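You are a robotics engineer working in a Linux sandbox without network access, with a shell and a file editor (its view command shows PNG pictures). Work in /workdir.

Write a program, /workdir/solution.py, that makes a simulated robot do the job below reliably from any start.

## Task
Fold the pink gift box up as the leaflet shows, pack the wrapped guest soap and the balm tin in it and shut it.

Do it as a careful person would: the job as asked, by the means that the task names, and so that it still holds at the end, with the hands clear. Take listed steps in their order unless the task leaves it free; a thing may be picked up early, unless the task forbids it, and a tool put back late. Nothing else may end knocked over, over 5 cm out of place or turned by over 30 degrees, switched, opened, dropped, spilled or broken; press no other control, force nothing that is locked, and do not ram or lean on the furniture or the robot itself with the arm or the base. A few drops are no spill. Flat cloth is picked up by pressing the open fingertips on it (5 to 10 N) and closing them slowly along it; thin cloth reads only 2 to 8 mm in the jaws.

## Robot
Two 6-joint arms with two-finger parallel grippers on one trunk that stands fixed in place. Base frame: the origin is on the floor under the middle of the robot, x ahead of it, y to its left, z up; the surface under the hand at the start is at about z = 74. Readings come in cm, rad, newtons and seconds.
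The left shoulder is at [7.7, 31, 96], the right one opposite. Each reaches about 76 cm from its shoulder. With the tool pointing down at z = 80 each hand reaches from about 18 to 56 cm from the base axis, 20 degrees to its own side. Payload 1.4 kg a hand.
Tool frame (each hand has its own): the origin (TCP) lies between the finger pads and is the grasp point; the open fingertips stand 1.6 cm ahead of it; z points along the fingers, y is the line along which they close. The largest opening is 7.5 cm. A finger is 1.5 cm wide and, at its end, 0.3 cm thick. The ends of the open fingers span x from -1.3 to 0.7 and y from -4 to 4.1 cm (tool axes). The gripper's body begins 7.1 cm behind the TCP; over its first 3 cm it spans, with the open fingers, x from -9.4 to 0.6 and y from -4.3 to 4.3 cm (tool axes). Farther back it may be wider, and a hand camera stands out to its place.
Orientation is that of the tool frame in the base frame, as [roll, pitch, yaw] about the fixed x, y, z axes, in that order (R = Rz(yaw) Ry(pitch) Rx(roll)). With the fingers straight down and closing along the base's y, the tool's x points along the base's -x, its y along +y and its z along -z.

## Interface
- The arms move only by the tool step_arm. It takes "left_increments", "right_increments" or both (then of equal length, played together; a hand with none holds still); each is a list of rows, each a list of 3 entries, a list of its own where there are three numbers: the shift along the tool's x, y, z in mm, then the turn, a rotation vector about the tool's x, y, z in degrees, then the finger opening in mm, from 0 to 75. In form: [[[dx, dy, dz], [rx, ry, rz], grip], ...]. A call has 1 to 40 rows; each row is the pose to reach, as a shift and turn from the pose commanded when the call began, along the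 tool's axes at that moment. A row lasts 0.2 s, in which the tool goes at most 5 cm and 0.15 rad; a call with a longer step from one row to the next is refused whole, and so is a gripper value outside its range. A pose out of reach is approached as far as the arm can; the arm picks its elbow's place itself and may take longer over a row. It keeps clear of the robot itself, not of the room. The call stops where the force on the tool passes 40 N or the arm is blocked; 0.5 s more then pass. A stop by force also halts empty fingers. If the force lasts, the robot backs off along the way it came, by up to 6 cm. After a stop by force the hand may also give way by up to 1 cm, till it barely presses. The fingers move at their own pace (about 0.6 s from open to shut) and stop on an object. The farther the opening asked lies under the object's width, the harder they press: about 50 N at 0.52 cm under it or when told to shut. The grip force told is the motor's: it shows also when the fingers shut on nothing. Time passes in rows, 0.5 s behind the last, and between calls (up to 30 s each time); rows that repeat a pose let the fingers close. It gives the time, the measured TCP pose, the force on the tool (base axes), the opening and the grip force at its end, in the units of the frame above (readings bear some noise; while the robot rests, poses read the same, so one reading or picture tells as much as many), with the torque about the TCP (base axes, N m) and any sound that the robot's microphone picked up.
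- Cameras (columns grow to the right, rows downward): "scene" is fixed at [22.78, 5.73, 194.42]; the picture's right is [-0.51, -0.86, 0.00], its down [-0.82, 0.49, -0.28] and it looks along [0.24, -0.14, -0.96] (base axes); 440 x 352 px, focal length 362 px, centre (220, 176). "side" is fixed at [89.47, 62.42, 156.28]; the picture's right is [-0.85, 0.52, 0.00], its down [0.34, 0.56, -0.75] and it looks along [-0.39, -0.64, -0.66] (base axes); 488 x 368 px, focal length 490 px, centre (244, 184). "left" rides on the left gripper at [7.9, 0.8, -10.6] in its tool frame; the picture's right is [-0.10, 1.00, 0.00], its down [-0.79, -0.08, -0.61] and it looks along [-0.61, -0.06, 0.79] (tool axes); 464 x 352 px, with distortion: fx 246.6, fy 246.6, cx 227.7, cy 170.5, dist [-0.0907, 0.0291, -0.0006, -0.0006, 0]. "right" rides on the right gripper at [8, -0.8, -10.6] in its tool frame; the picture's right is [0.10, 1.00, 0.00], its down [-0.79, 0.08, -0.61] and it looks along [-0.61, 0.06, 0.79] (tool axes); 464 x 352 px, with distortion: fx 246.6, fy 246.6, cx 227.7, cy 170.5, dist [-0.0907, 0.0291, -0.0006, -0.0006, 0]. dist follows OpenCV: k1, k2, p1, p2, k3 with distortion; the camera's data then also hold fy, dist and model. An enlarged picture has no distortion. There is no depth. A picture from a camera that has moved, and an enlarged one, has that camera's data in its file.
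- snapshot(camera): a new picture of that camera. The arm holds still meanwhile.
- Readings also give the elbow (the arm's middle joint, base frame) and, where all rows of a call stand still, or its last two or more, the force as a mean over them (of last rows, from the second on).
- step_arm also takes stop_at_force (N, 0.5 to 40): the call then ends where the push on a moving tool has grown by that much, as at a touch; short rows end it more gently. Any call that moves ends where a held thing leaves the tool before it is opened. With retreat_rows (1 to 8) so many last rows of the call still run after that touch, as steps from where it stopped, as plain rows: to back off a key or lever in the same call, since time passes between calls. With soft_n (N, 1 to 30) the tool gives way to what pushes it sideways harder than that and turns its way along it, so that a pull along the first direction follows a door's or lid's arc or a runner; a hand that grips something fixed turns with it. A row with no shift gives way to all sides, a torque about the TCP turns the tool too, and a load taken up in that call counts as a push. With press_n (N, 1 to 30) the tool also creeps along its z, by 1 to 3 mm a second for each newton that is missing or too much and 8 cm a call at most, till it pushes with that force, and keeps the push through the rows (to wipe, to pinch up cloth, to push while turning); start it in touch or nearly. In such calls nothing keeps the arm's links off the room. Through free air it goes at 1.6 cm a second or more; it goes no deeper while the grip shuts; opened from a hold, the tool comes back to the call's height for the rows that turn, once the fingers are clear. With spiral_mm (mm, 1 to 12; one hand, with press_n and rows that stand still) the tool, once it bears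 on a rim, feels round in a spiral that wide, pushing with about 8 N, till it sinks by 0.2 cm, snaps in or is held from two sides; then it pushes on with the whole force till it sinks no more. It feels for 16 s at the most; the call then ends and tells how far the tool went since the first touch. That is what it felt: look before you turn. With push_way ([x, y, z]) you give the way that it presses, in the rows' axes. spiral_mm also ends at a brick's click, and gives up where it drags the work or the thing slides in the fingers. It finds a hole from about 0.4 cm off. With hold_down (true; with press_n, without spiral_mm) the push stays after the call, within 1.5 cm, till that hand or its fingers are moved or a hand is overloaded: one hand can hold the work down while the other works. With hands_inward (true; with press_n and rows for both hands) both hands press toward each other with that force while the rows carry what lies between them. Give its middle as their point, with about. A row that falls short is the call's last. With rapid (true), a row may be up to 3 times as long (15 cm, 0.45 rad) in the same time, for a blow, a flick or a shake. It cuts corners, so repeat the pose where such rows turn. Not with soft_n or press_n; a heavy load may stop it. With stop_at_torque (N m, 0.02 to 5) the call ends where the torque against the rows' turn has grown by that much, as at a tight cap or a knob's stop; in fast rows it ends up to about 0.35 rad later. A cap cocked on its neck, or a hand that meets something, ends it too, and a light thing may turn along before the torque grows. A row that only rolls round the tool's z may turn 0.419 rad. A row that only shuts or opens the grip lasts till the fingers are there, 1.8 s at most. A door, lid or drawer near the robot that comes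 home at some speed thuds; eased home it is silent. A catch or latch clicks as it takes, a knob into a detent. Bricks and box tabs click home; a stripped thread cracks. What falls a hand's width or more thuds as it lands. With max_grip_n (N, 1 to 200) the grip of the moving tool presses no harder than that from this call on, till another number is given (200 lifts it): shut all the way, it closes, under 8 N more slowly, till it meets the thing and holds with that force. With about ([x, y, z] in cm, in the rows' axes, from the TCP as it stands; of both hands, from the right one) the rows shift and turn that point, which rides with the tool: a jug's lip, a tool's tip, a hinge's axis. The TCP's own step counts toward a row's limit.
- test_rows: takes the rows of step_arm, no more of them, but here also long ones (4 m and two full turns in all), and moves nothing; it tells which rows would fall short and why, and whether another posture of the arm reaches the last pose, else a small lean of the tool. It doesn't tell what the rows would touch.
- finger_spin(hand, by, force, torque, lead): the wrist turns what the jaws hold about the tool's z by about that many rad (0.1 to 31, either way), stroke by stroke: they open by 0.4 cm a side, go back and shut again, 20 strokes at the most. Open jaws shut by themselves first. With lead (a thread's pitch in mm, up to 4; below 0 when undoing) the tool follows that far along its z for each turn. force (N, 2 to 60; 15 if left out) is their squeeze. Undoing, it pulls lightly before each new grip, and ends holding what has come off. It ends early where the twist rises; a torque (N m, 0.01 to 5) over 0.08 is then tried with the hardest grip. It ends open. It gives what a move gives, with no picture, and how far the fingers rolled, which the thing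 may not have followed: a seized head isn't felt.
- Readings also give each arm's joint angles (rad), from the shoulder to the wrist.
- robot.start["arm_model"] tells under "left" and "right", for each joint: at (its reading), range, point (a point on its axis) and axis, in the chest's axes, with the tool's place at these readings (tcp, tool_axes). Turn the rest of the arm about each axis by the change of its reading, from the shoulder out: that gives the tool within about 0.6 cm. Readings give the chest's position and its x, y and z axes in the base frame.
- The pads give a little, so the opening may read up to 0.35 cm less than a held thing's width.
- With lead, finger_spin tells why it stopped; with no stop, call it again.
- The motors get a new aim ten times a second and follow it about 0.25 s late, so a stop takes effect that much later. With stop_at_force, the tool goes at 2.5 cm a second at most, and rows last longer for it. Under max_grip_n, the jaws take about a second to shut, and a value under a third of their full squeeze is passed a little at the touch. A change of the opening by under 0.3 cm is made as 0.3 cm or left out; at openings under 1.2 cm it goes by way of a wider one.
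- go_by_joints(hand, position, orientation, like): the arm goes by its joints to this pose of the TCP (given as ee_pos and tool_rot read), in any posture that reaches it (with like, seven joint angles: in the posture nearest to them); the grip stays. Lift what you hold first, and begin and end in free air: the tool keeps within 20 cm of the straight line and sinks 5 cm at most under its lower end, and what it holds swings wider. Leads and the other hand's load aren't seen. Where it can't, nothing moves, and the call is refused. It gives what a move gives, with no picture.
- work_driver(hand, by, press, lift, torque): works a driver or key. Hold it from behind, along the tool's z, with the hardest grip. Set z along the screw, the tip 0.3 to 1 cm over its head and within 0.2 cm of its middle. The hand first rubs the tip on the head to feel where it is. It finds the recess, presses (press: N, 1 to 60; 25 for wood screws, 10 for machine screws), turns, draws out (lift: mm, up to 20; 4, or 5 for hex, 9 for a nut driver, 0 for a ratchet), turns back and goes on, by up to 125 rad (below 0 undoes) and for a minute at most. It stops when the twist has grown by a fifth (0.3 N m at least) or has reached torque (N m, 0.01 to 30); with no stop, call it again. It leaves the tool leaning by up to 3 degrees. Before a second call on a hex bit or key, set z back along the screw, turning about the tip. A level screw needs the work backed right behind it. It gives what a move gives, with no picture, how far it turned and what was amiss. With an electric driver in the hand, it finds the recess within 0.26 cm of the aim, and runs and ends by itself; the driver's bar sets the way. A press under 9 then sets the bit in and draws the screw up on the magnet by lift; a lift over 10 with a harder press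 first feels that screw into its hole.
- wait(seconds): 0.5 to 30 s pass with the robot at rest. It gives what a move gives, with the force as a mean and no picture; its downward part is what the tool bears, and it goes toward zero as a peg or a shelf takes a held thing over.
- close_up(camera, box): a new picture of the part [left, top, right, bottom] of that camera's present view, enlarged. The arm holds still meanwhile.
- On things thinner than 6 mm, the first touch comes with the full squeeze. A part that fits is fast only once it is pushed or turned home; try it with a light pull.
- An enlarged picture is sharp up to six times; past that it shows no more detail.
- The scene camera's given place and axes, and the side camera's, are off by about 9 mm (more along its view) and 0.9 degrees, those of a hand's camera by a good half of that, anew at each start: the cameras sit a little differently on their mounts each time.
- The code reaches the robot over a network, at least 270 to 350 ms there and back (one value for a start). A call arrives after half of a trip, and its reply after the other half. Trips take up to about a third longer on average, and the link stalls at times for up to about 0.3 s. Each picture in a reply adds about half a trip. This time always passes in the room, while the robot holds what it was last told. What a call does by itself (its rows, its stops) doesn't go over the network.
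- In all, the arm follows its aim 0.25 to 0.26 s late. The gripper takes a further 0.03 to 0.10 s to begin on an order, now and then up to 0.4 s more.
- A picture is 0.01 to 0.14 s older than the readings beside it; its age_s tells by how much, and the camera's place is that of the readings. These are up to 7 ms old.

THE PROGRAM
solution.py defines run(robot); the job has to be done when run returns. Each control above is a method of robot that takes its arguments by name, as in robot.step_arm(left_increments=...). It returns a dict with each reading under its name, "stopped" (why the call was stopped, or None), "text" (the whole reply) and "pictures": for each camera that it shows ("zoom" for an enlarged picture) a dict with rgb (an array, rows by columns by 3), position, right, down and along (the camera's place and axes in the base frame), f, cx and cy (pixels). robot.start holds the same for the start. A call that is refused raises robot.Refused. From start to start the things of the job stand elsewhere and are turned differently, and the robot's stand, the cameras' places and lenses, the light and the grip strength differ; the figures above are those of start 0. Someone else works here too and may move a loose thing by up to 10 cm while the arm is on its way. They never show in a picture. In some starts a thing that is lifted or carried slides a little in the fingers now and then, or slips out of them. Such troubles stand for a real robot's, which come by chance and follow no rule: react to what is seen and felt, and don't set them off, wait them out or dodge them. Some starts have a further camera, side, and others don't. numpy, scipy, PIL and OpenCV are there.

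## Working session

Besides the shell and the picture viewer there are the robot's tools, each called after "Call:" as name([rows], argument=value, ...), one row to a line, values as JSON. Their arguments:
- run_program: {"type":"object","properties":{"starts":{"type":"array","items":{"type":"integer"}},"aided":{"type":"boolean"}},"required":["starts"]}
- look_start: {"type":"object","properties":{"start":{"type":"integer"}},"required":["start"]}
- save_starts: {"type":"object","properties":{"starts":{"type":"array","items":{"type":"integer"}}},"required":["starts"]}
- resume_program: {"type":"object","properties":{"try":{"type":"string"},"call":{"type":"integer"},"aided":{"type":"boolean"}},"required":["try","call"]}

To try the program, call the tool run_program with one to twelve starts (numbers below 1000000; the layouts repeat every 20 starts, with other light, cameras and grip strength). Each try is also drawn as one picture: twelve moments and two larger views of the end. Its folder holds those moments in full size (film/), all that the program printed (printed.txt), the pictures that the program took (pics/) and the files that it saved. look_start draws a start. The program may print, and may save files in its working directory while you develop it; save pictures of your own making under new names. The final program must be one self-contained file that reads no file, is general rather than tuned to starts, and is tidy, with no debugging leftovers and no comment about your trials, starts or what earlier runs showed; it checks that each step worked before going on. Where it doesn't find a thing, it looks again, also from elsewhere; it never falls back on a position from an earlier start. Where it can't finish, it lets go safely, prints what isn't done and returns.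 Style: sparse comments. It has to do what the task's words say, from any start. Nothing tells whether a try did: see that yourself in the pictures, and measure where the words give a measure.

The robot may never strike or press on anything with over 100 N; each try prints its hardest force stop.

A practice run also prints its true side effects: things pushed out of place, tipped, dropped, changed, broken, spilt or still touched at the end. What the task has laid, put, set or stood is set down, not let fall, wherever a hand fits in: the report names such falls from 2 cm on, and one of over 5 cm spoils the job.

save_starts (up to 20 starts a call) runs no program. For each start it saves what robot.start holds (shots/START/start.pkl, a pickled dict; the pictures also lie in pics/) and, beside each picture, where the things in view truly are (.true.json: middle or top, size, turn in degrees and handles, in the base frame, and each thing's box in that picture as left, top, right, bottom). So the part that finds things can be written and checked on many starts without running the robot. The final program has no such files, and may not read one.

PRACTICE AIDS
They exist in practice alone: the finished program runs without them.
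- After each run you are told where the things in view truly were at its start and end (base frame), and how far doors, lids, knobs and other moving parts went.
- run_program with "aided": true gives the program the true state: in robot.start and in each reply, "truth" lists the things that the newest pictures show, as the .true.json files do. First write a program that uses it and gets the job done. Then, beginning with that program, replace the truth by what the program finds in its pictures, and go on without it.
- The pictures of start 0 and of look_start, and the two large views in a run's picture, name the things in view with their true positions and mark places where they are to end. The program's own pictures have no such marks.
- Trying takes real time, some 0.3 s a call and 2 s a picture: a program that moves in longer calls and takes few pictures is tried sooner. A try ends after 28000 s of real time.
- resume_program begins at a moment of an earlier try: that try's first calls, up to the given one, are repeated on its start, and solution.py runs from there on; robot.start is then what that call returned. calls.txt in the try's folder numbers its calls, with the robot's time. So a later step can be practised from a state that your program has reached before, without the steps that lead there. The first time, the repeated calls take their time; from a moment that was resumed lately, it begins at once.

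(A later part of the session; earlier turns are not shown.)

```bash
cd /workdir && cat src/40_arm.py src/50_rig.py
```

```text
# ---------------------------------------------------------------- the arms
# A hand's pose is that of the tool's axes at the middle of the fingertips.

TIP = shift(z=1.6)
BEAM = cuboid((-6, 16), (-43, 43), (82, 89.3))
SHOULDER = cuboid((0, 12), (25, 35), (89, 103))
BALL = cuboid((-1, 0, 1), (-1, 0, 1), (-1, 0, 1))
BALL = BALL[BALL.any(1)] / norm(BALL[BALL.any(1)], axis=1)[:, None]

# Errors of an arm: joint zeros, sag under weight, base shift and tilt, camera shift and turn.
USUAL_ERROR = np.r_[np.zeros(6), 0.001, 0.001, 0.005, 0.011, np.zeros(11)]
ERROR_SPREAD = np.r_[[0.02] * 6, 0.003, 0.003, 0.01, 0.01, [0.4] * 3, [0.005] * 2, [0.8] * 3, [0.012] * 3]
JOINT_STIFFNESS = np.array([80, 80, 80, 10, 10, 10.0])


class Step:
    """A hand's pose, its opening in cm (None: as before), and the force and torque (N cm) that it should exert."""

    def __init__(self, pose, grip=None, force=(0, 0, 0), torque=(0, 0, 0)):
        self.pose, self.grip, self.force, self.torque = pose, grip, np.array(force, float), np.array(torque, float)

    def toward(self, other, t):
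        return Step(blend(self.pose, other.pose, t), self.grip + t * (other.grip - self.grip),
                    self.force + t * (other.force - self.force), self.torque + t * (other.torque - self.torque))

    def push(self, force, point):
        """The same step with a further force, exerted at that point."""
        return Step(self.pose, self.grip, self.force + force, self.torque + np.cross(point - self.pose[:3, 3], force))

    def placed(self, T):
        return Step(T @ self.pose, self.grip, T[:3, :3] @ self.force, T[:3, :3] @ self.torque)


def hand_hulls(width):
    """Convex parts of a hand in its own axes: fingers, body, motor, stalk and camera."""
    parts = []
    for k in (-1, 1):
        rings = [cuboid((x, 0.6), (k * width / 2, k * (width / 2 + thick)), (z,))
                 for z, x, thick in ((0, -0.6, 0.3), (-5, -3.8, 1.6), (-8.7, -8.5, 2.2))]
        parts += [np.r_[rings[0], rings[1]], np.r_[rings[1], rings[2]]]
    return parts + [cuboid((-9.4, 0.6), (-4.3, 4.3), (-8.7, -12)), cuboid((-8, -0.8), (-3.6, 3.6), (-12, -19)),
                    cuboid((0, 8), (-1.3, 1.3), (-11.5, -14)), cuboid((6.5, 11), (-2.6, 2.6), (-11, -15.5))]


def hand_balls(width):
    """Balls that fill a hand, as rows of x, y, z and radius in its own axes."""
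    balls = []
    for z in (-0.15, -0.9, -1.7, -2.7, -3.8, -5, -6.3, -7.6):
        r, x = (np.interp(-z, (0, 5, 8.7), values) for values in ((0.15, 0.8, 1.1), (-0.6, -3.8, -8.5)))
        balls += [(x, k * (width / 2 + r), z, r) for x in np.linspace(x + r, 0.6 - r, 2 + int(-z / 2.6)) for k in (-1, 1)]
    balls += [(*p, 1.8) for p in cuboid((-7.8, -4.4, -1), (-2.7, 0, 2.7), (-10.4,))]
    balls += [(x, 0, -12.6, 1.3) for x in (1.5, 3.5, 5.5)]
    return np.array(balls + [(8.7, 0, -13, 2.3), (-4.4, 0, -14, 3.8), (-4.4, 0, -18.2, 4)])


class Arm:
    """An arm's kinematics, its errors, its readings and the pose it was last told."""

    def __init__(self, start, name):
        self.name, self.side = name, 1 if name == 'left' else -1
        model = start['arm_model'][name]
        chest = pose(np.array(start['chest axes']).T, start['chest position'])
        self.live = [i for i, axis in enumerate(model['axis']) if any(axis)]
        self.zero, self.range = np.array(model['at'])[self.live], np.array(model['range'])[self.live]
        self.points = apply(chest, np.array(model['point'])[self.live])
        axes = np.array(model['axis'])[self.live] @ chest[:3, :3].T
        self.axes = axes / norm(axes, axis=1)[:, None]
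        self.home = chest @ pose(Rotation.from_matrix(np.array(model['tool_axes']).T).as_matrix(), model['tcp'])
        T, p, _ = self.chain(np.radians([0, 0, 90, 0, 90, 0]))
        self.shoulder, self.offset = np.r_[p[0, :2], p[1, 2]], p[1, 0] - p[0, 0]
        self.upper, self.fore, self.neck = norm(p[2] - p[1]), norm(p[3] - p[2]), p[4, 0] - p[3, 0]
        self.crook = np.arctan2(p[3, 2] - p[2, 2], p[3, 0] - p[2, 0])
        self.wrist = apply(inv(T @ TIP), p[3] + (self.neck, 0, 0))
        self.error = USUAL_ERROR.copy()
        self.note(start)
        self.mount = inv(self.read) @ camera_pose(start['pictures'][name])
        self.aim, self.step = self.read, Step(self.now(), self.width)

    def note(self, reply):
        self.q = np.array(reply[self.name + '_joint angles'])[self.live]
        self.read = pose(Rotation.from_euler('xyz', reply[self.name + '_tool_rot']).as_matrix(),
                         reply[self.name + '_ee_pos'])
        self.width, self.force = reply[self.name + '_width'], np.array(reply[self.name + '_wrist_force'])

    def chain(self, q):
        """The tool's pose and each joint's point and axis."""
        T, points, axes = np.eye(4), [], []
        for point, axis, R in zip(self.points, self.axes, rmat(self.axes * (q - self.zero)[:, None])):
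            points.append(apply(T, point))
            axes.append(T[:3, :3] @ axis)
            T = T @ about(point, R)
        return T @ self.home, np.array(points), np.array(axes)

    def poses(self, qs):
        """The hand's poses for many sets of joint angles."""
        T = np.eye(4)
        for point, axis, angles in zip(self.points, self.axes, (qs - self.zero).T):
            turn = np.tile(np.eye(4), (len(qs), 1, 1))
            turn[:, :3, :3] = rmat(np.outer(angles, axis))
            turn[:, :3, 3] = point - turn[:, :3, :3] @ point
            T = T @ turn
        return T @ self.home @ TIP

    def balls(self, poses, width):
        """Centres and radii of balls that fill the hand and the forearm at these poses."""
        hand, q = hand_balls(width), self.joints(poses)[0]
        centres = spread(poses, hand[:, :3])
        swing, lean = -self.side * q[:, 0], q[:, 1]
        r = self.offset + self.upper * np.sin(lean)
        elbow = self.shoulder + np.c_[r * np.cos(swing), r * np.sin(swing), self.upper * np.cos(lean)]
        pitch = q[:, 1] + q[:, 2] + q[:, 3] - np.pi / 2
        wrist = centres[:, -1] - self.neck * np.c_[np.cos(pitch) * np.cos(swing), np.cos(pitch) * np.sin(swing), -np.sin(pitch)]
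        forearm = np.stack([wrist + t * (elbow - wrist) for t in np.linspace(0, 1, 6)], 1)
        return np.concatenate([centres, forearm], 1), np.r_[hand[:, 3], [4.5] * 6]

    def joints(self, poses):
        """Joint angles for hand poses, and the room left to the limits in rad (below 0: out of reach)."""
        R = poses[..., :3, :3]
        w = poses[..., :3, 3] + R @ self.wrist - self.shoulder
        swing = np.arctan2(w[..., 1], w[..., 0])
        c, s = np.cos(swing)[..., None], np.sin(swing)[..., None]
        ahead, aside = c * R[..., 0, :] + s * R[..., 1, :], c * R[..., 1, :] - s * R[..., 0, :]
        pitch = np.arctan2(-R[..., 2, 2], ahead[..., 2])
        pitch = np.where(pitch < -np.pi / 2, pitch + 2 * np.pi, pitch)
        r = np.hypot(w[..., 0], w[..., 1]) - self.offset - self.neck * np.cos(pitch)
        z = w[..., 2] + self.neck * np.sin(pitch)
        span = np.hypot(r, z)
        bend = np.arccos(np.clip((span ** 2 - self.upper ** 2 - self.fore ** 2) / (2 * self.upper * self.fore), -1, 1))
        lean = np.arctan2(r, z) - np.arctan2(self.fore * np.sin(bend), self.upper + self.fore * np.cos(bend))
        q = np.stack([-self.side * swing, lean, bend + self.crook, pitch - lean - bend - self.crook + np.pi / 2,
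                      np.pi / 2 + self.side * np.arcsin(np.clip(aside[..., 2], -1, 1)),
                      self.side * np.arctan2(-aside[..., 0], aside[..., 1])], -1)
        room = np.minimum(q - self.error[:6] - self.range[:, 0], self.range[:, 1] - q + self.error[:6]).min(-1)
        return q, np.minimum(room, (self.upper + self.fore - 0.5 - span) / 10)

    def loads(self, q):
        """Rough torques of the arm's own weight on its four middle joints."""
        T, p, axes = self.chain(q)
        centres = np.array([(p[1] + p[2]) / 2, (p[2] + p[3]) / 2, p[4], p[5], apply(T, (-4.35, 0, -9))])
        weights = np.outer([1.3, 1.0, 0.45, 0.4, 0.7], (0, 0, -0.0981))
        return np.array([np.cross(centres[j - 1:] - p[j], weights[j - 1:]).sum(0) @ axes[j] for j in range(1, 5)])

    def base(self, error):
        return shift(*error[10:13]) @ about(self.shoulder, rmat([*error[13:15], 0]))

    def true_tool(self, q, error, loads=None):
        loads = self.loads(q) if loads is None else loads
        return self.base(error) @ self.chain(q + error[:6] + np.r_[0, error[6:10] * loads, 0])[0]

    def now(self):
        """Where the hand truly is."""
        return self.true_tool(self.q, self.error) @ inv(self.chain(self.q)[0]) @ self.read @ TIP

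    def camera(self):
        return self.now() @ inv(TIP) @ self.mount @ nudge(self.error[15:])

    def order(self, step):
        """The tool pose to command so that the hand truly comes to the step's pose, pushing with its force."""
        q = self.joints(inv(self.base(self.error)) @ step.pose)[0]
        q = q - self.error[:6] - np.r_[0, self.error[6:10] * self.loads(q), 0]
        _, points, axes = self.chain(q)
        give = (np.cross(axes, step.pose[:3, 3] - points) @ step.force + axes @ step.torque) / 100 / JOINT_STIFFNESS
        return self.chain(q + give)[0] @ inv(self.true_tool(q, self.error)) @ step.pose @ inv(TIP)

    def forget_aim(self):
        self.aim, self.step = self.read, Step(self.now(), self.step.grip)

    def hulls(self, own_view=False):
        T = self.now()
        parts = [apply(T, part) for part in hand_hulls(self.width)]
        if own_view:
            return parts[:5]
        p = self.chain(self.q)[1]
        p = [p[1], p[2], p[3], apply(T, self.wrist)]
        return parts + [np.r_[a + 5.5 * BALL, b + 5.5 * BALL] for a, b in zip(p, p[1:])]


def hand_points(width):
    parts = hand_hulls(width)
    return np.concatenate([np.unique((p[:, None] + p[None]).reshape(-1, 3) / 2, axis=0) for p in parts])


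HAND = hand_points(7.5)


def beam_gap(poses):
    """The room between hands at these poses and the beam or the shoulders on it."""
    points = np.einsum('...ij,nj->...ni', poses[..., :3, :3], HAND) + poses[..., None, :3, 3]
    points[..., 1] = abs(points[..., 1])
    return np.min([norm(np.maximum(0, np.maximum(block.min(0) - points, points - block.max(0))), axis=-1).min(-1)
                   for block in (BEAM, SHOULDER)], 0)


def row_count(A, B, pace, turn):
    way = twist(inv(A) @ B)
    return max(norm(way[:3]) / pace, np.degrees(norm(way[3:])) / turn)


def lowest(T):
    return apply(T, HAND)[:, 2].min() - TABLE


class Rig:
    """Moves the arms and takes pictures, allowing for the errors of arms and cameras."""

    def __init__(self, robot):
        self.robot = robot
        self.left, self.right = self.arms = Arm(robot.start, 'left'), Arm(robot.start, 'right')
        scene = robot.start['pictures']['scene']
        self.scene_picture, self.scene_pose = scene, camera_pose(scene)
        self.heard = ''

    def other(self, arm):
        return self.right if arm is self.left else self.left

    def play(self, rows, free=False, **options):
        """Runs a row of steps with each arm; False if the motion was cut short."""
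        orders = {arm: [(arm.aim, arm.step.grip)] for arm in rows}
        for i in range(max(len(steps) for steps in rows.values())):
            steps = {arm: r[min(i, len(r) - 1)] for arm, r in rows.items()}
            ends = {arm: (orders[arm][-1][0], arm.order(step)) for arm, step in steps.items()}
            count = int(max(row_count(*e, 4.7, 8.2) for e in ends.values())) + 1
            for arm, step in steps.items():
                orders[arm] += [(blend(*ends[arm], (n + 1) / count), step.grip) for n in range(count)]
                arm.step = step
        for first in range(1, len(orders[arm]), 40):
            arguments = dict(options)
            for arm, all_rows in orders.items():
                part = all_rows[first:first + 40]
                ways = [(twist(inv(arm.aim) @ T), grip) for T, grip in part]
                arguments[arm.name + '_increments'] = [
                    [(10 * w[:3]).tolist(), np.degrees(w[3:]).tolist(), float(np.clip(10 * grip, 0, 75))]
                    for w, grip in ways]
                arm.aim = part[-1][0]
            reply = self.robot.step_arm(**arguments)
            self.heard += reply['text']
            for arm in self.arms:
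                arm.note(reply)
            if reply['stopped'] or 'out of reach' in reply['text']:
                for arm in orders:
                    arm.forget_aim()
                return False
        for arm in orders if free else ():
            arm.aim = blend(arm.aim, arm.read, 0.6)
        return True

    def move(self, paths, pace=2.0, turn=6.0, hold=1, **options):
        """Takes each hand through its steps on straight lines, in time with the other hand."""
        rows = {arm: [arm.step] for arm in paths}
        for i in range(max(len(path) for path in paths.values())):
            legs = {}
            for arm, path in paths.items():
                a, b = rows[arm][-1], path[min(i, len(path) - 1)]
                legs[arm] = a, Step(b.pose, a.grip if b.grip is None else b.grip, b.force, b.torque)
            count = int(max(max(row_count(a.pose, b.pose, pace, turn), norm(a.force - b.force) / 2.5)
                            for a, b in legs.values())) + 1
            for arm, (a, b) in legs.items():
                rows[arm] += [a.toward(b, (n + 1) / count) for n in range(count)]
        return self.play({arm: r[1:] + r[-1:] * hold for arm, r in rows.items()}, **options)

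    def route(self, arm, goal, clear):
        """Poses that lead through the air to the goal, with the hand that high over the table on the way."""
        def raised(T, height):
            best = T
            for rise in np.arange(1, height - lowest(T) + 1):
                for back in range(12):
                    inward = (arm.shoulder - T[:3, 3]) * (1, 1, 0)
                    higher = shift(*(inward / norm(inward) * back + (0, 0, rise))) @ T
                    if arm.joints(higher)[1] > 0.02:
                        best = higher
                        break
            return best

        start = arm.step.pose
        for height in np.arange(clear, 36, 3):
            a, b = raised(start, height), raised(goal, height)
            qa, qb = arm.joints(a)[0], arm.joints(b)[0]
            across = [arm.chain(qa + t * (qb - qa))[0] @ TIP for t in np.linspace(0, 1, 9)[1:-1]]
            ends = min(beam_gap(start), beam_gap(goal), 2.5)
            if beam_gap(np.array(across)).min() >= ends and min(map(lowest, across)) > clear - 2:
                break
        return [a, *across, b, goal]

    def travel(self, goals, clear=10.0):
        """Brings each hand to its step by way of the given height."""
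        for _ in range(2):
            rows = {}
            for arm, goal in goals.items():
                poses = [arm.step.pose, *self.route(arm, goal.pose, clear)]
                time = np.cumsum([0] + [row_count(A, B, 3.8, 7) + 1e-6 for A, B in zip(poses, poses[1:])])
                marks = np.interp(np.linspace(0, time[-1], int(time[-1]) + 2)[1:-1], time, np.arange(len(time)))
                rows[arm] = [Step(blend(poses[int(m)], poses[int(m) + 1], m % 1), goal.grip if m > 1 else arm.step.grip)
                             for m in marks] + [goal] * 3
            if self.play(rows, free=True):
                return
        raise Trouble('an arm could not get where it was sent')

    def look(self, arm):
        view = View(self.robot.snapshot(camera=arm.name)['pictures'][arm.name], arm.camera())
        view.hide(arm.hulls(own_view=True) + self.other(arm).hulls() + [BEAM])
        return view

    def look_down(self, centre=None, size=50.0):
        """A view from the scene camera, enlarged to that size around a point."""
        if centre is None:
            picture = self.robot.snapshot(camera='scene')['pictures']['scene']
        else:
            whole = View(self.scene_picture, self.scene_pose)
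            frame = np.array([whole.w, whole.h])
            half = frame / 2 * min(1, whole.f * size / whole.depth(centre) / whole.h)
            middle = np.clip(whole.project(np.asarray(centre)), half, frame - half)
            picture = self.robot.close_up(camera='scene', box=[*map(float, middle - half), *map(float, middle + half)])
            picture = picture['pictures']['zoom']
        view = View(picture, self.scene_pose)
        view.hide(self.left.hulls() + self.right.hulls() + [BEAM], 2)
        return view

    def rest_pose(self, arm):
        return Step(pose(rz(20 * arm.side) @ ry(-20) @ DOWN, (33, 48 * arm.side, TABLE + 20)), 7.5)

    def rest(self, *arms, clear=10.0):
        self.travel({arm: self.rest_pose(arm) for arm in arms or self.arms}, clear)


class Calibration:
    """Learns the errors of both arms and all cameras from pictures of the flat blank and of the fingertips."""

    def __init__(self, rig):
        self.rig, self.sights, self.tips = rig, [], []
        self.scene_start = camera_pose(rig.scene_picture)

    def run(self):
        rig = self.rig
        self.blank, score = find_blank(rig.look_down())
        if score < 0.4:
            raise Trouble('the flat box was not found')
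        centre = apply(box_axes(self.blank), (4, 0, 0))
        if not self.sight(None, rig.look_down(centre, 56)):
            raise Trouble('the flat box was not seen clearly')
        for arm in rig.right, rig.left:
            good = 0
            for goal in self.viewpoints(arm, centre):
                rig.travel({arm: Step(goal, 7.5)}, 7)
                if self.sight(arm, rig.look(arm)):
                    good += 1
                    if good == 1:
                        self.see_fingers(arm, goal)
                    if good < 3:
                        self.solve()
            rig.rest(arm)
            if good < 4:
                raise Trouble('the %s camera did not see the flat box' % arm.name)
        return self.solve()

    def viewpoints(self, arm, centre):
        goals, k = [], -arm.side
        for yaw, tilt, lean, distance in ((10, 10, 0, 32), (0, 0, 20, 27), (0, 40, 10, 25), (45, 15, -10, 25),
                                          (90, 5, 10, 27), (90, 30, 15, 28), (60, 35, 20, 27)):
            R = rx(k * tilt) @ ry(-lean) @ rz(k * yaw) @ DOWN
            eye = pose(R) @ inv(TIP) @ arm.mount
            T = pose(R, centre - eye[:3, 3] - distance * eye[:3, 2])
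            T = shift(z=max(0, 6 - lowest(T))) @ T
            moves = cuboid(range(-16, 17, 2), range(-24, 25, 2), range(0, 13, 3))
            poses = np.array([shift(*m) @ T for m in moves[np.argsort(norm(moves, axis=1))]])
            poses = poses[arm.joints(poses)[1] > 0.12]
            goals += [P for P in poses[:200] if beam_gap(P) > 3.5][:1]
        return goals

    def sight(self, arm, view):
        seen, _ = find_blank(view, self.blank)
        if sum(a is arm for a, *_ in self.sights) >= 2:
            seen = self.blank
        H = locate_camera(view, seen)
        if H is not None:
            scatter = inv(H) / 4 + np.diag([0.03] * 3 + [0.001] * 3) ** 2
            posture = (arm.q, arm.loads(arm.q)) if arm else None
            self.sights.append((arm, posture, inv(view.T) @ box_axes(seen), np.linalg.cholesky(inv(scatter)).T))
        return H is not None

    def see_fingers(self, arm, goal):
        for grip, box, k in (7.5, [110, 110, 200, 190], -1), (7.5, [255, 110, 345, 190], 1), (0, [185, 110, 275, 190], 0):
            if grip != arm.step.grip:
                self.rig.move({arm: [Step(goal, grip)]}, hold=4)
            ray = fingertip_ray(self.rig.robot.close_up(camera=arm.name, box=box)['pictures']['zoom'])
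            if ray is not None:
                self.tips.append((arm, (0.6, k * (arm.width / 2 + 0.13), 1.4), ray))

    def solve(self):
        """Fits all errors at once; returns the blank's place."""
        arms, blank = self.rig.arms, self.blank
        scatter = np.r_[ERROR_SPREAD, ERROR_SPREAD, [1.0] * 3, [0.016] * 3, 10, 10, 10]

        def unpack(x):
            x = x * scatter
            return (dict(zip(arms, x[:42].reshape(2, 21) + USUAL_ERROR)), self.scene_start @ nudge(x[42:48]),
                    {key: blank[key] + d for key, d in zip(('x', 'y', 'yaw'), x[48:])})

        def misfit(x):
            errors, scene, state = unpack(x)
            to_box, parts = inv(box_axes(state)), [x]
            for arm, posture, box_seen, weight in self.sights:
                eye = scene
                if arm:
                    eye = arm.true_tool(posture[0], errors[arm], posture[1]) @ arm.mount @ nudge(errors[arm][15:])
                parts.append(weight @ twist(box_seen @ to_box @ eye))
            for arm, tip, ray in self.tips:
                p = apply(inv(arm.mount @ nudge(errors[arm][15:])), tip)
                parts.append((p[:2] / p[2] - ray) / 0.002)
            return np.concatenate(parts)

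        fit = least_squares(misfit, np.zeros(len(scatter)), method='lm', max_nfev=4 * len(scatter), diff_step=None)
        errors, self.rig.scene_pose, self.blank = unpack(fit.x)
        for arm in arms:
            arm.error = errors[arm]
        self.misfit = np.sqrt(np.mean(fit.fun ** 2))
        return self.blank
```

```bash
cd /workdir && cat src/55_plan.py src/60_moves.py src/70_job.py dev.py
```

```text
# ---------------------------------------------------------------- choosing hand poses
# Each kind of room is scored so that 1 is ample and 0 is none.

UP = np.array([0, 0, 1.0])
TURNS = np.array([rz(azimuth) @ ry(-tilt) @ rz(spin - azimuth) @ DOWN
                  for tilt, n in ((0, 1), (12, 6), (24, 12), (36, 16), (48, 20), (60, 24), (72, 24))
                  for azimuth in np.arange(n) * 360 / n for spin in range(0, 360, 18)])


def any_turn(point):
    poses = np.tile(shift(*point), (len(TURNS), 1, 1))
    poses[:, :3, :3] = TURNS
    return poses


def card_gap(points, state):
    gap = np.full(points.shape[:-1], np.inf)
    for T, (normals, limits) in zip(panel_frames(state), BOUNDS):
        local = (points - T[:3, 3]) @ T[:3, :3]
        beside = np.maximum((local[..., :2] @ normals.T - limits).max(-1), 0)
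        gap = np.minimum(gap, np.hypot(beside, local[..., 2]))
    return gap - CARD / 2


def block_gap(points, block):
    return norm(np.maximum(0, np.maximum(block.min(0) - points, points - block.max(0))), axis=-1)


def leading(arm, poses, force):
    """Roughly where the soft arm must be told to go so as to push with that force at these poses."""
    wrist = spread(poses, arm.wrist[None])[:, 0]
    turn = rmat(np.cross(poses[:, :3, 3] - wrist, force) / 1000)
    told = poses.copy()
    told[:, :3, :3] = turn @ poses[:, :3, :3]
    told[:, :3, 3] = wrist + 0.2 * force - told[:, :3, :3] @ arm.wrist
    return told


def robot_room(arm, poses, grip, others):
    """The room that each pose leaves to the joints' limits, to the robot's trunk and to other things."""
    centres, radii = arm.balls(poses, grip)
    mirrored = np.concatenate([centres[..., :1], abs(centres[..., 1:2]), centres[..., 2:]], -1)
    trunk = np.minimum(block_gap(mirrored, BEAM), block_gap(mirrored, SHOULDER)) - radii
    things = np.full(len(poses), 2.0)
    if others is not None:
        sizes = np.ceil(others[:, 3] / 0.5) * 0.5
        distance = np.min([cKDTree(others[sizes == size, :3]).query(centres, distance_upper_bound=size + 10)[0] - size
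                           for size in np.unique(sizes)], 0)
        things = np.minimum(((distance - radii).min(1) - 0.5) / 2.5, 2)
    return np.array([arm.joints(poses)[1] / 0.25, (trunk.min(1) - 0.5) / 3, things])


def rooms(arm, poses, grip, states, others=None, spare=0.0, force=0 * UP):
    """As robot_room, and also the room to the card and the table."""
    room = robot_room(arm, poses, grip, others)
    if norm(force) > 1:
        room = np.minimum(room, robot_room(arm, leading(arm, poses, force), grip, others))
    centres, radii = arm.balls(poses, grip)
    hand = hand_balls(grip)
    behind = np.r_[-hand[:, 2], [20] * (len(radii) - len(hand))]
    gap = np.min([centres[..., 2] - TABLE] + [card_gap(centres, state) for state in states], 0) - radii
    card = (gap + 0.3) / (np.clip(0.15 * behind, 0.2, 1.5) + spare)
    return np.r_[room, [card[:, (behind > 1.2) | (spare > 0)].min(1)]]


def strain(room):
    return np.exp(-3 * np.clip(room, -3, 1.3)).sum(0)


class Way:
    """A stage of a motion: the poses that would do, the box's states meanwhile, the opening and the pushes."""

    def __init__(self, poses, states, grip=0.0, pushes=(), turn=28.0, extra=0.0):
        self.poses, self.states, self.grip, self.pushes, self.turn = np.array(poses), states, grip, pushes, turn
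        self.force = sum((force for force, _ in pushes), 0 * UP)
        self.extra = extra + 0.004 * norm(np.cross(self.poses[:, :3, 2], self.force), axis=1)

    def step(self, T):
        step = Step(T, self.grip)
        for force, point in self.pushes:
            step = step.push(force, T[:3, 3] if point is None else point)
        return step


def choose(arm, ways, others=None):
    """The steps through the ways that leave the most room, and the least room of each kind at each of them."""
    stages = []
    for way in ways:
        room = arm.joints(way.poses)[1]
        keep = (room > 0.03) | (len(room) < 100) | (room == room.max())
        poses, room = way.poses[keep], rooms(arm, way.poses[keep], way.grip, way.states, others, force=way.force)
        total, link = strain(room) + way.extra[keep], None
        if stages:
            before, _, so_far, _ = stages[-1]
            trace = before[:, :3, :3].reshape(-1, 9) @ poses[:, :3, :3].reshape(-1, 9).T
            angle = np.degrees(np.arccos(np.clip((trace - 1) / 2, -1, 1)))
            sums = so_far[:, None] + 0.003 * angle + 0.1 * np.maximum(angle - way.turn, 0) ** 2
            total, link = total + sums.min(0), sums.argmin(0)
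        stages.append((poses, room, total, link))
    i, steps, report = np.argmin(total), [], []
    for way, (poses, room, _, link) in zip(ways[::-1], stages[::-1]):
        steps.insert(0, way.step(poses[i]))
        report.insert(0, room[:, i])
        i = None if link is None else link[i]
    return steps, np.array(report)


def swept(arm, steps):
    """The balls of an arm at all these steps, thinned out."""
    balls = []
    for step in steps:
        centres, radii = arm.balls(np.r_[step.pose[None], leading(arm, step.pose[None], step.force)], step.grip)
        balls += [np.c_[c, radii] for c in centres]
    balls = np.concatenate(balls)
    return balls[np.unique(np.round(balls / (1.5, 1.5, 1.5, 0.7)), axis=0, return_index=True)[1]]


def way_out(arm, T, grip, state, others):
    """A pose in open air that a straight move from T reaches with the most room."""
    if rooms(arm, T[None], grip, [state], others, 4.0)[2:].min() > 1:
        return T
    back = -T[:3, 2]
    moves = np.array([a * back + b * UP + side for a, b in ((1, 0), (0.7, 0.5), (0, 1), (0.3, 0))
                      for side in (0 * UP, *(0.5 * BALL[BALL[:, 2] == 0]))])
    moves *= 9 / norm(moves, axis=1)[:, None]
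    poses = np.array([shift(*t * move) @ T for move in moves for t in (0.15, 0.3, 0.5, 0.75, 1)])
    room = rooms(arm, poses, grip, [state], others, 0.7)
    cost = (strain(room) + 5 * (room[0] < 0.2)).reshape(len(moves), -1) @ (1, 1, 1, 1, 2)
    return shift(*moves[np.argmin(cost - 0.002 * moves[:, 2])]) @ T


def route(arm, start, goal, grip, state, others):
    """Poses that lead through the air from one step to another."""
    a, b = (way_out(arm, step.pose, step.grip, state, others) for step in (start, goal))
    qa, qb = arm.joints(a)[0], arm.joints(b)[0]
    t = np.linspace(0, 1, 17)[1:-1, None]
    random, bends, best = np.random.default_rng(0), np.zeros((1, 2, 6)), None
    for scatter in (0.5, 0.4, 0.25, 0.15, 0.1):
        qs = qa + t * (qb - qa) + bends[:, :1] * np.sin(np.pi * t) + bends[:, 1:] * np.sin(2 * np.pi * t)
        poses = arm.poses(np.clip(qs, arm.range[:, 0] + 0.12, arm.range[:, 1] - 0.12).reshape(-1, 6))
        room = rooms(arm, poses, grip, [state], others, 1.5)
        room[0] = 3 * room[0]
        cost = strain(room).reshape(len(bends), -1).sum(1) + 0.2 * (bends ** 2).sum((1, 2))
        i = np.argmin(cost)
        best, least = poses.reshape(len(bends), -1, 4, 4)[i], room.reshape(4, len(bends), -1)[1:, i].min()
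        if least > 0.75:
            break
        bends = bends[i] + scatter * random.normal(size=(40, 2, 6)) * (np.arange(40) > 0)[:, None, None] * [[1], [0.4]]
    if least < 0.2:
        raise Trouble('no free way was found for the %s arm' % arm.name)
    return [a, *best, b]


# ---------------------------------------------------------------- the moves that fold a crease

HOLD = 17.0
MOMENT = {'front': 29, 'back': 29, 'lid': 26, 'tuck': 25, 'ear': 11, 'wing': 17, 'outer': 20, 'top': 18, 'inner': 18}


def moment(name):
    """The moment in N cm that keeps a crease folding."""
    return MOMENT[name.split()[-1].rstrip('LR')]


def rest_after(angle):
    """Where a crease comes to rest that has been folded this far."""
    return np.interp(angle, (15, 26, 45, 110, 126, 148, 180), (0, 6, 18, 53, 63, 88, 115))


def on_panel(state, name, u, v):
    """Axes on a panel's outer face, with z pointing through the card."""
    return panel_frames(state)[NAMES.index(name)] @ shift(u, v, -CARD / 2)


def poke(state, name, uv, force=0.0, off=0.0):
    """A way that puts the shut fingertips on a panel's outer face, or so far off it."""
    T = on_panel(state, name, *uv)
    point = apply(T, (0, 0, -0.3 - off))
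    return Way(any_turn(point), [state], 0, [(force * T[:3, 2], point)])


def push_ways(state, name, uv, top, more=0.0):
    """Pushes a raised flap over to the given angle and lets it come back."""
    _, pivot, axis, _ = PANELS[name]
    lever = abs(axis[0] * (uv[1] - pivot[1]) - axis[1] * (uv[0] - pivot[0]))
    force, now, rest = moment(name) / lever, state[name], rest_after(top)
    ways = [poke(state, name, uv, off=1.2), poke(state, name, uv)]
    for a in np.linspace(now, top, 2 + int((top - now) / 18))[1:]:
        load = min(1, 0.15 + (a - now) / (15 + 0.6 * now))
        ways.append(poke({**state, name: a}, name, uv, load * force + more * np.clip((a - 125) / (top - 125), 0, 1)))
    for t in (0.67, 0.33, 0):
        ways.append(poke({**state, name: rest + t * (top - rest)}, name, uv, t * force))
    return ways + [poke({**state, name: rest}, name, uv, off=1.5)]


EDGES = {'front': ('front', (-12.45, -3.5), 180, 6.8, {}),
         'back': ('tuck', (29.4, 0), 0, 23.75, {'lid': 11, 'tuck': 4}),
         'outerL': ('innerL', (0, 23), 90, 14.2, {'topL': 7, 'innerL': 6}),
         'outerR': ('innerR', (0, -23), -90, 14.2, {'topR': 7, 'innerR': 6})}


def raise_ways(state, name, top=100.0):
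    """Gets a finger under the edge of a flap that lies on the table, lifts the flap and lets it come back."""
    panel, uv, outward, lever, give = EDGES[name]
    weight, grip = moment(name) / lever, 6.0
    level = (on_panel({**state, name: 0}, panel, *uv) @ pose(rz(outward)))[:3, :3]

    def way(angle, out, tilts, inward=0.0, up=0.0, leans=(0,), rise=0.0):
        load = max(0, up / weight)
        folds = {**state, name: angle, **{key: state.get(key, 0) + load * a for key, a in give.items()}}
        E = on_panel(folds, panel, *uv) @ pose(rz(outward))
        point = apply(E, (out, 0, 0.05)) + rise * UP
        turns = [(flip, lean, tilt) for flip in (-1, 1) for lean in leans for tilt in np.atleast_1d(tilts)]
        poses = [pose(level @ rx(lean) @ ry(tilt) @ rz(90 * flip) @ DOWN, point) @ shift(y=flip * grip / 2)
                 for flip, lean, tilt in turns]
        return Way(poses, [folds if angle > 10 else {**folds, name: -5}], grip,
                   [(E[:3, :3] @ (-inward, 0, up), point)], 20, [0.001 * (abs(lean) - tilt) for _, lean, tilt in turns])

    free, some, steep = range(-40, 41, 10), (-10, 0, 10), (55,) if name == 'front' else (46, 54)
    grab = 3.2 + 0.85 * weight
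    seat = [way(0, 1.5, 9, rise=2), way(0, 1.5, 9), way(0, 1.5, 9, 0, -3), way(0, 1, 9, 2, -3), way(0, -0.3, 9, grab, -3)]
    ways = []
    if state.get(name, 0) < 4:
        ways += seat + [way(0, -0.3, 9, grab), way(7, -0.3, 11, grab - 1, 0.55 * weight),
                        way(7, 0, 12, 0, 0.25 * weight), way(7, 1.2, 12)]
    ways += seat[1 if ways else 0:] + [way(0, -0.4, tilts, grab, -2, some) for tilts in (24, 38, steep)]
    ways += [way(4, -1.2, steep, grab + 0.4 * weight, weight / 2, some)]
    rest = rest_after(top)
    for a in np.arange(20, top + 1, 20):
        ways.append(way(a, -1.8, (38, 46, 54), 0.7 * weight * max(0, 1.3 - a / 60), weight, free))
    ways += [way((top + rest) / 2, -1.8, (38, 46, 54), 0, weight / 2, free),
             way(rest - 3, -1.8, (30, 38, 46, 54), leans=free), way(rest - 3, 1.5, (30, 38, 46, 54), leans=free)]
    ways[-1].states = ways[-2].states = [{**state, name: rest}]
    return ways


def hold_way(states, spots):
    """Presses the floor down at one of the spots, each given as u, v and how much it is disliked."""
    B = box_axes(states[0])
    poses = np.concatenate([any_turn(apply(B, (u, v, CARD))) for u, v, _ in spots])
    return Way(poses, states, 0, [(-HOLD * UP, None)], extra=np.repeat([s[2] for s in spots], len(TURNS)))


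class Job:
    def __init__(self, rig, state):
        self.rig, self.state = rig, state
        self.left, self.right = rig.arms

    def in_the_way(self, arm):
        other = self.rig.other(arm)
        return swept(other, [other.step])

    def go(self, arm, goal):
        """Takes a hand through the air to a step."""
        grip = min(arm.step.grip, goal.grip)
        poses = [arm.step.pose, *route(arm, arm.step, goal, grip, self.state, self.in_the_way(arm)), goal.pose]
        pace = [2.5] + [3.8] * (len(poses) - 3) + [2.5]
        time = np.cumsum([0] + [row_count(A, B, p, 7) + 1e-6 for A, B, p in zip(poses, poses[1:], pace)])
        marks = np.interp(np.linspace(0, time[-1], int(time[-1]) + 2)[1:-1], time, np.arange(len(time)))
        rows = [Step(blend(poses[int(m)], poses[int(m) + 1], m % 1),
                     arm.step.grip if m < 1 else grip if m < len(poses) - 4 else goal.grip) for m in marks]
        if not self.rig.play({arm: rows + [goal] * 3}, free=True):
            raise Trouble('the %s arm could not get where it was sent' % arm.name)

    def rest(self, *arms):
        for arm in arms:
            self.go(arm, self.rig.rest_pose(arm))

    def plan(self, worker, ways, spots, held=None):
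        """The worker's steps and the step of the other hand, which holds the box down during the first so many."""
        holder = self.rig.other(worker)
        steps, room = choose(worker, ways)
        states = list({tuple(round(way.states[0].get(name, 0) / 25) for name in NAMES): way.states[0]
                       for way in sorted(ways[:held], key=lambda way: sum(way.states[0].values()))}.values())
        (hold,), hold_room = choose(holder, [hold_way(states, spots)], swept(worker, steps[:held]))
        return steps, hold, np.r_[room, hold_room]

    def work(self, worker, ways, spots, held=None, pace=0.8):
        rig, holder = self.rig, self.rig.other(worker)
        steps, hold, room = self.plan(worker, ways, spots, held)
        self.log('plan', room)
        above, touch = Step(shift(z=2.5) @ hold.pose, 0), Step(hold.pose, 0)
        self.go(holder, above)
        rig.move({holder: [touch, hold]}, pace=0.8)
        self.go(worker, steps[0])
        for i, step in enumerate(steps[1:], 1):
            if i == held:
                rig.move({holder: [touch, above]})
                self.state = ways[i - 1].states[0]
                self.rest(holder)
            paths = {worker: [step]}
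            if held is None or i < held:
                level = step.force * (1, 1, 0)
                paths[holder] = [hold.push(-level * max(0, 1 - 6 / (norm(level) + 1e-6)), hold.pose[:3, 3])]
            rig.move(paths, pace=pace, hold=0)
            self.log('step', worker, i, step)
        if held is None:
            rig.move({holder: [touch, above]})
# ---- development harness (not part of the final program)
import pickle, os, sys, time
np.set_printoptions(precision=2, suppress=True, linewidth=170)
class Spy:
    def __init__(s, robot):
        s._r = robot; s.start = robot.start; s.Refused = robot.Refused; s.n = 0; s.T = {}; s.log = []; s.clock = 0; s.seen(robot.start)
    def seen(s, r):
        for t in r.get('truth', []) or []: s.T[t['name'].replace('pink gift box', 'box').strip()] = dict(t, n=s.n)
        s.clock = r.get('clock', s.clock)
    def __getattr__(s, name):
        def f(**kw):
            r = getattr(s._r, name)(**kw); s.n += 1; s.seen(r); s.last = r
            if name in ('step_arm', 'wait'):
                for l in r['text'].split('\n'):
                    if l.strip() and not l.startswith(('clock', 'left_', 'right_', 'chest', 'right joints', 'left joints')) and 'so far' not in l: print(f' [{s.n}]>>', l.replace('out of reach, approached as far as the arm can','OOR').replace('; the commanded pose is now the measured one','')[:110])
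            return r
        return f
    def angles(s):
        short = lambda k: k[4:].replace('left ', 'L').replace('right ', 'R').replace(' wall', '').replace('wall ', '').replace('front ear', 'fe').replace('back ear', 'be').replace('lid ', '').replace(' flap', '')
        return ' '.join(f"{short(k)}={t['now']:.0f}" + ('?' if t['n'] < s.n - 1 else '') for k, t in s.T.items() if 'now' in t and abs(t['now']) > .7)
    def truth(s):
        b = s.T['box']; st = dict(x=b['centre'][0], y=b['centre'][1], yaw=wrap(b['yaw'] + 90))
        for k, t in s.T.items():
            if 'now' in t:
                w = k[4:].split(); side = {'left': 'L', 'right': 'R'}.get(w[0], '')
                if side: w = w[1:]
                nm = ' '.join(w[:2]) if 'ear' in w else 'top' if 'top' in w else 'wing' if 'wing' in w else 'tuck' if 'tuck' in w else w[0]
                if nm + side in PANELS: st[nm + side] = t['now']
        F = panel_frames(dict(st, x=0, y=0, yaw=0)); A = [0j]; B = [complex(*b['centre'][:2])]
        for k, i, c in (('lid', 'lid', (17.92, 0)), ('left inner wall', 'innerL', (0, 19.66)), ('right inner wall', 'innerR', (0, -19.66)), ('left outer wall', 'outerL', (0, 12.24)), ('right outer wall', 'outerR', (0, -12.24)), ('front wall', 'front', (-9.05, 0)), ('back wall', 'back', (9.05, 0))):
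            t = s.T.get('box ' + k)
            if t and t['n'] == b['n'] and i in ('outerL', 'outerR', 'front', 'back'): A.append(complex(*apply(F[NAMES.index(i)], (*c, 0))[:2])); B.append(complex(*t['centre'][:2]))
        if len(A) > 2:
            A = np.array(A); B = np.array(B); r = np.sum((B - B.mean()) * np.conj(A - A.mean())); st['yaw'] += np.clip(wrap(np.degrees(np.angle(r)) - st['yaw']), -.5, .5)
        return st
    def box(s):
        st = s.truth(); T = s.T['gauge']['T'] @ box_axes(st)
        return dict(st, x=T[0, 3], y=T[1, 3], yaw=np.degrees(np.arctan2(T[1, 0], T[0, 0])))
    def set_gauge(s, box): s.T['gauge'] = dict(T=box_axes(box) @ inv(box_axes(s.truth())))
def freeze(o):
    d = dict(o.__dict__); d.pop('robot', None); d.pop('rig', None); return d
def checkpoint(name, rig, **extra):
    arms = [dict(freeze(a), step=a.step.__dict__) for a in rig.arms]
    d = {k: v for k, v in freeze(rig).items() if k not in ('left', 'right', 'arms')}
    pickle.dump(dict(arms=arms, rig=d, extra=extra, n=rig.robot.n, T=rig.robot.T), open(f'ck_{name}.pkl', 'wb'))
    print(f'## checkpoint {name} call {rig.robot.n} t={rig.robot.clock:.0f}')
def restore(path, robot):
    c = pickle.load(open(path, 'rb')); rig = Rig.__new__(Rig); rig.__dict__.update(c['rig']); rig.robot = robot
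    arms = []
    for d in c['arms']:
        a = Arm.__new__(Arm); a.__dict__.update(d); a.step = Step(**a.step); arms.append(a)
    rig.left, rig.right = rig.arms = tuple(arms); robot.n = c['n']; robot.T = {**c['T'], **robot.T}
    return rig, c['extra']
def tipin(arm, state): return (inv(box_axes(state)) @ arm.now())[:3, 3]
def fmt(st): return ' '.join(f'{k}={v:.1f}' if k in ('x', 'y', 'yaw') else f'{k}={v:.0f}' for k, v in st.items() if abs(v) > .7)
def tell(steps, room, state=None, every=1):
    B = inv(box_axes(state)) if state else np.eye(4)
    for s, r in list(zip(steps, room))[::every]:
        T = B @ s.pose; z = T[:3, 2]; tilt = np.degrees(np.arccos(-z[2])); az = np.degrees(np.arctan2(z[1], z[0]))
        S = (rz(az) @ ry(-tilt) @ DOWN).T @ T[:3, :3]
        print('  p%5.1f%6.1f%5.1f az%5.0f tilt%3.0f spin%5.0f' % (*T[:3, 3], az, tilt, np.degrees(np.arctan2(S[1, 0], S[0, 0]))), np.minimum(r, 2).round(1))
class FakeRobot:
    def __init__(s, st): s.start = st

class Dev(Job):
    watch = ()
    def log(s, what, *a):
        if what == 'plan': print('room', a[0][:-1].min(0).round(1), 'hold', a[0][-1].round(1)); s.line = ''
        else:
            arm, i, step = a; t = s.rig.robot.truth(); B = inv(box_axes(s.state)); e = (B @ arm.now() - B @ step.pose)[:3, 3]
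            print(f'{i}:' + '/'.join('%.0f' % t.get(k, 0) if abs(t.get(k, 0)) > 6 else '%.1f' % t.get(k, 0) for k in s.watch) + ('(%.1f,%.1f,%.1f)' % tuple(e) if norm(e) > s.quiet else ''), end=' ')
    quiet = .7
    def see(s, tag=''):
        s.state = s.rig.robot.box(); print('\n=>', tag, fmt(s.state))
    def ck(s, name): checkpoint(name, s.rig)
def resume(robot, path):
    robot = Spy(robot); rig, ex = restore(glob.glob('/workdir/runs/' + path)[-1], robot); return robot, rig, Dev(rig, robot.box())
import glob
```

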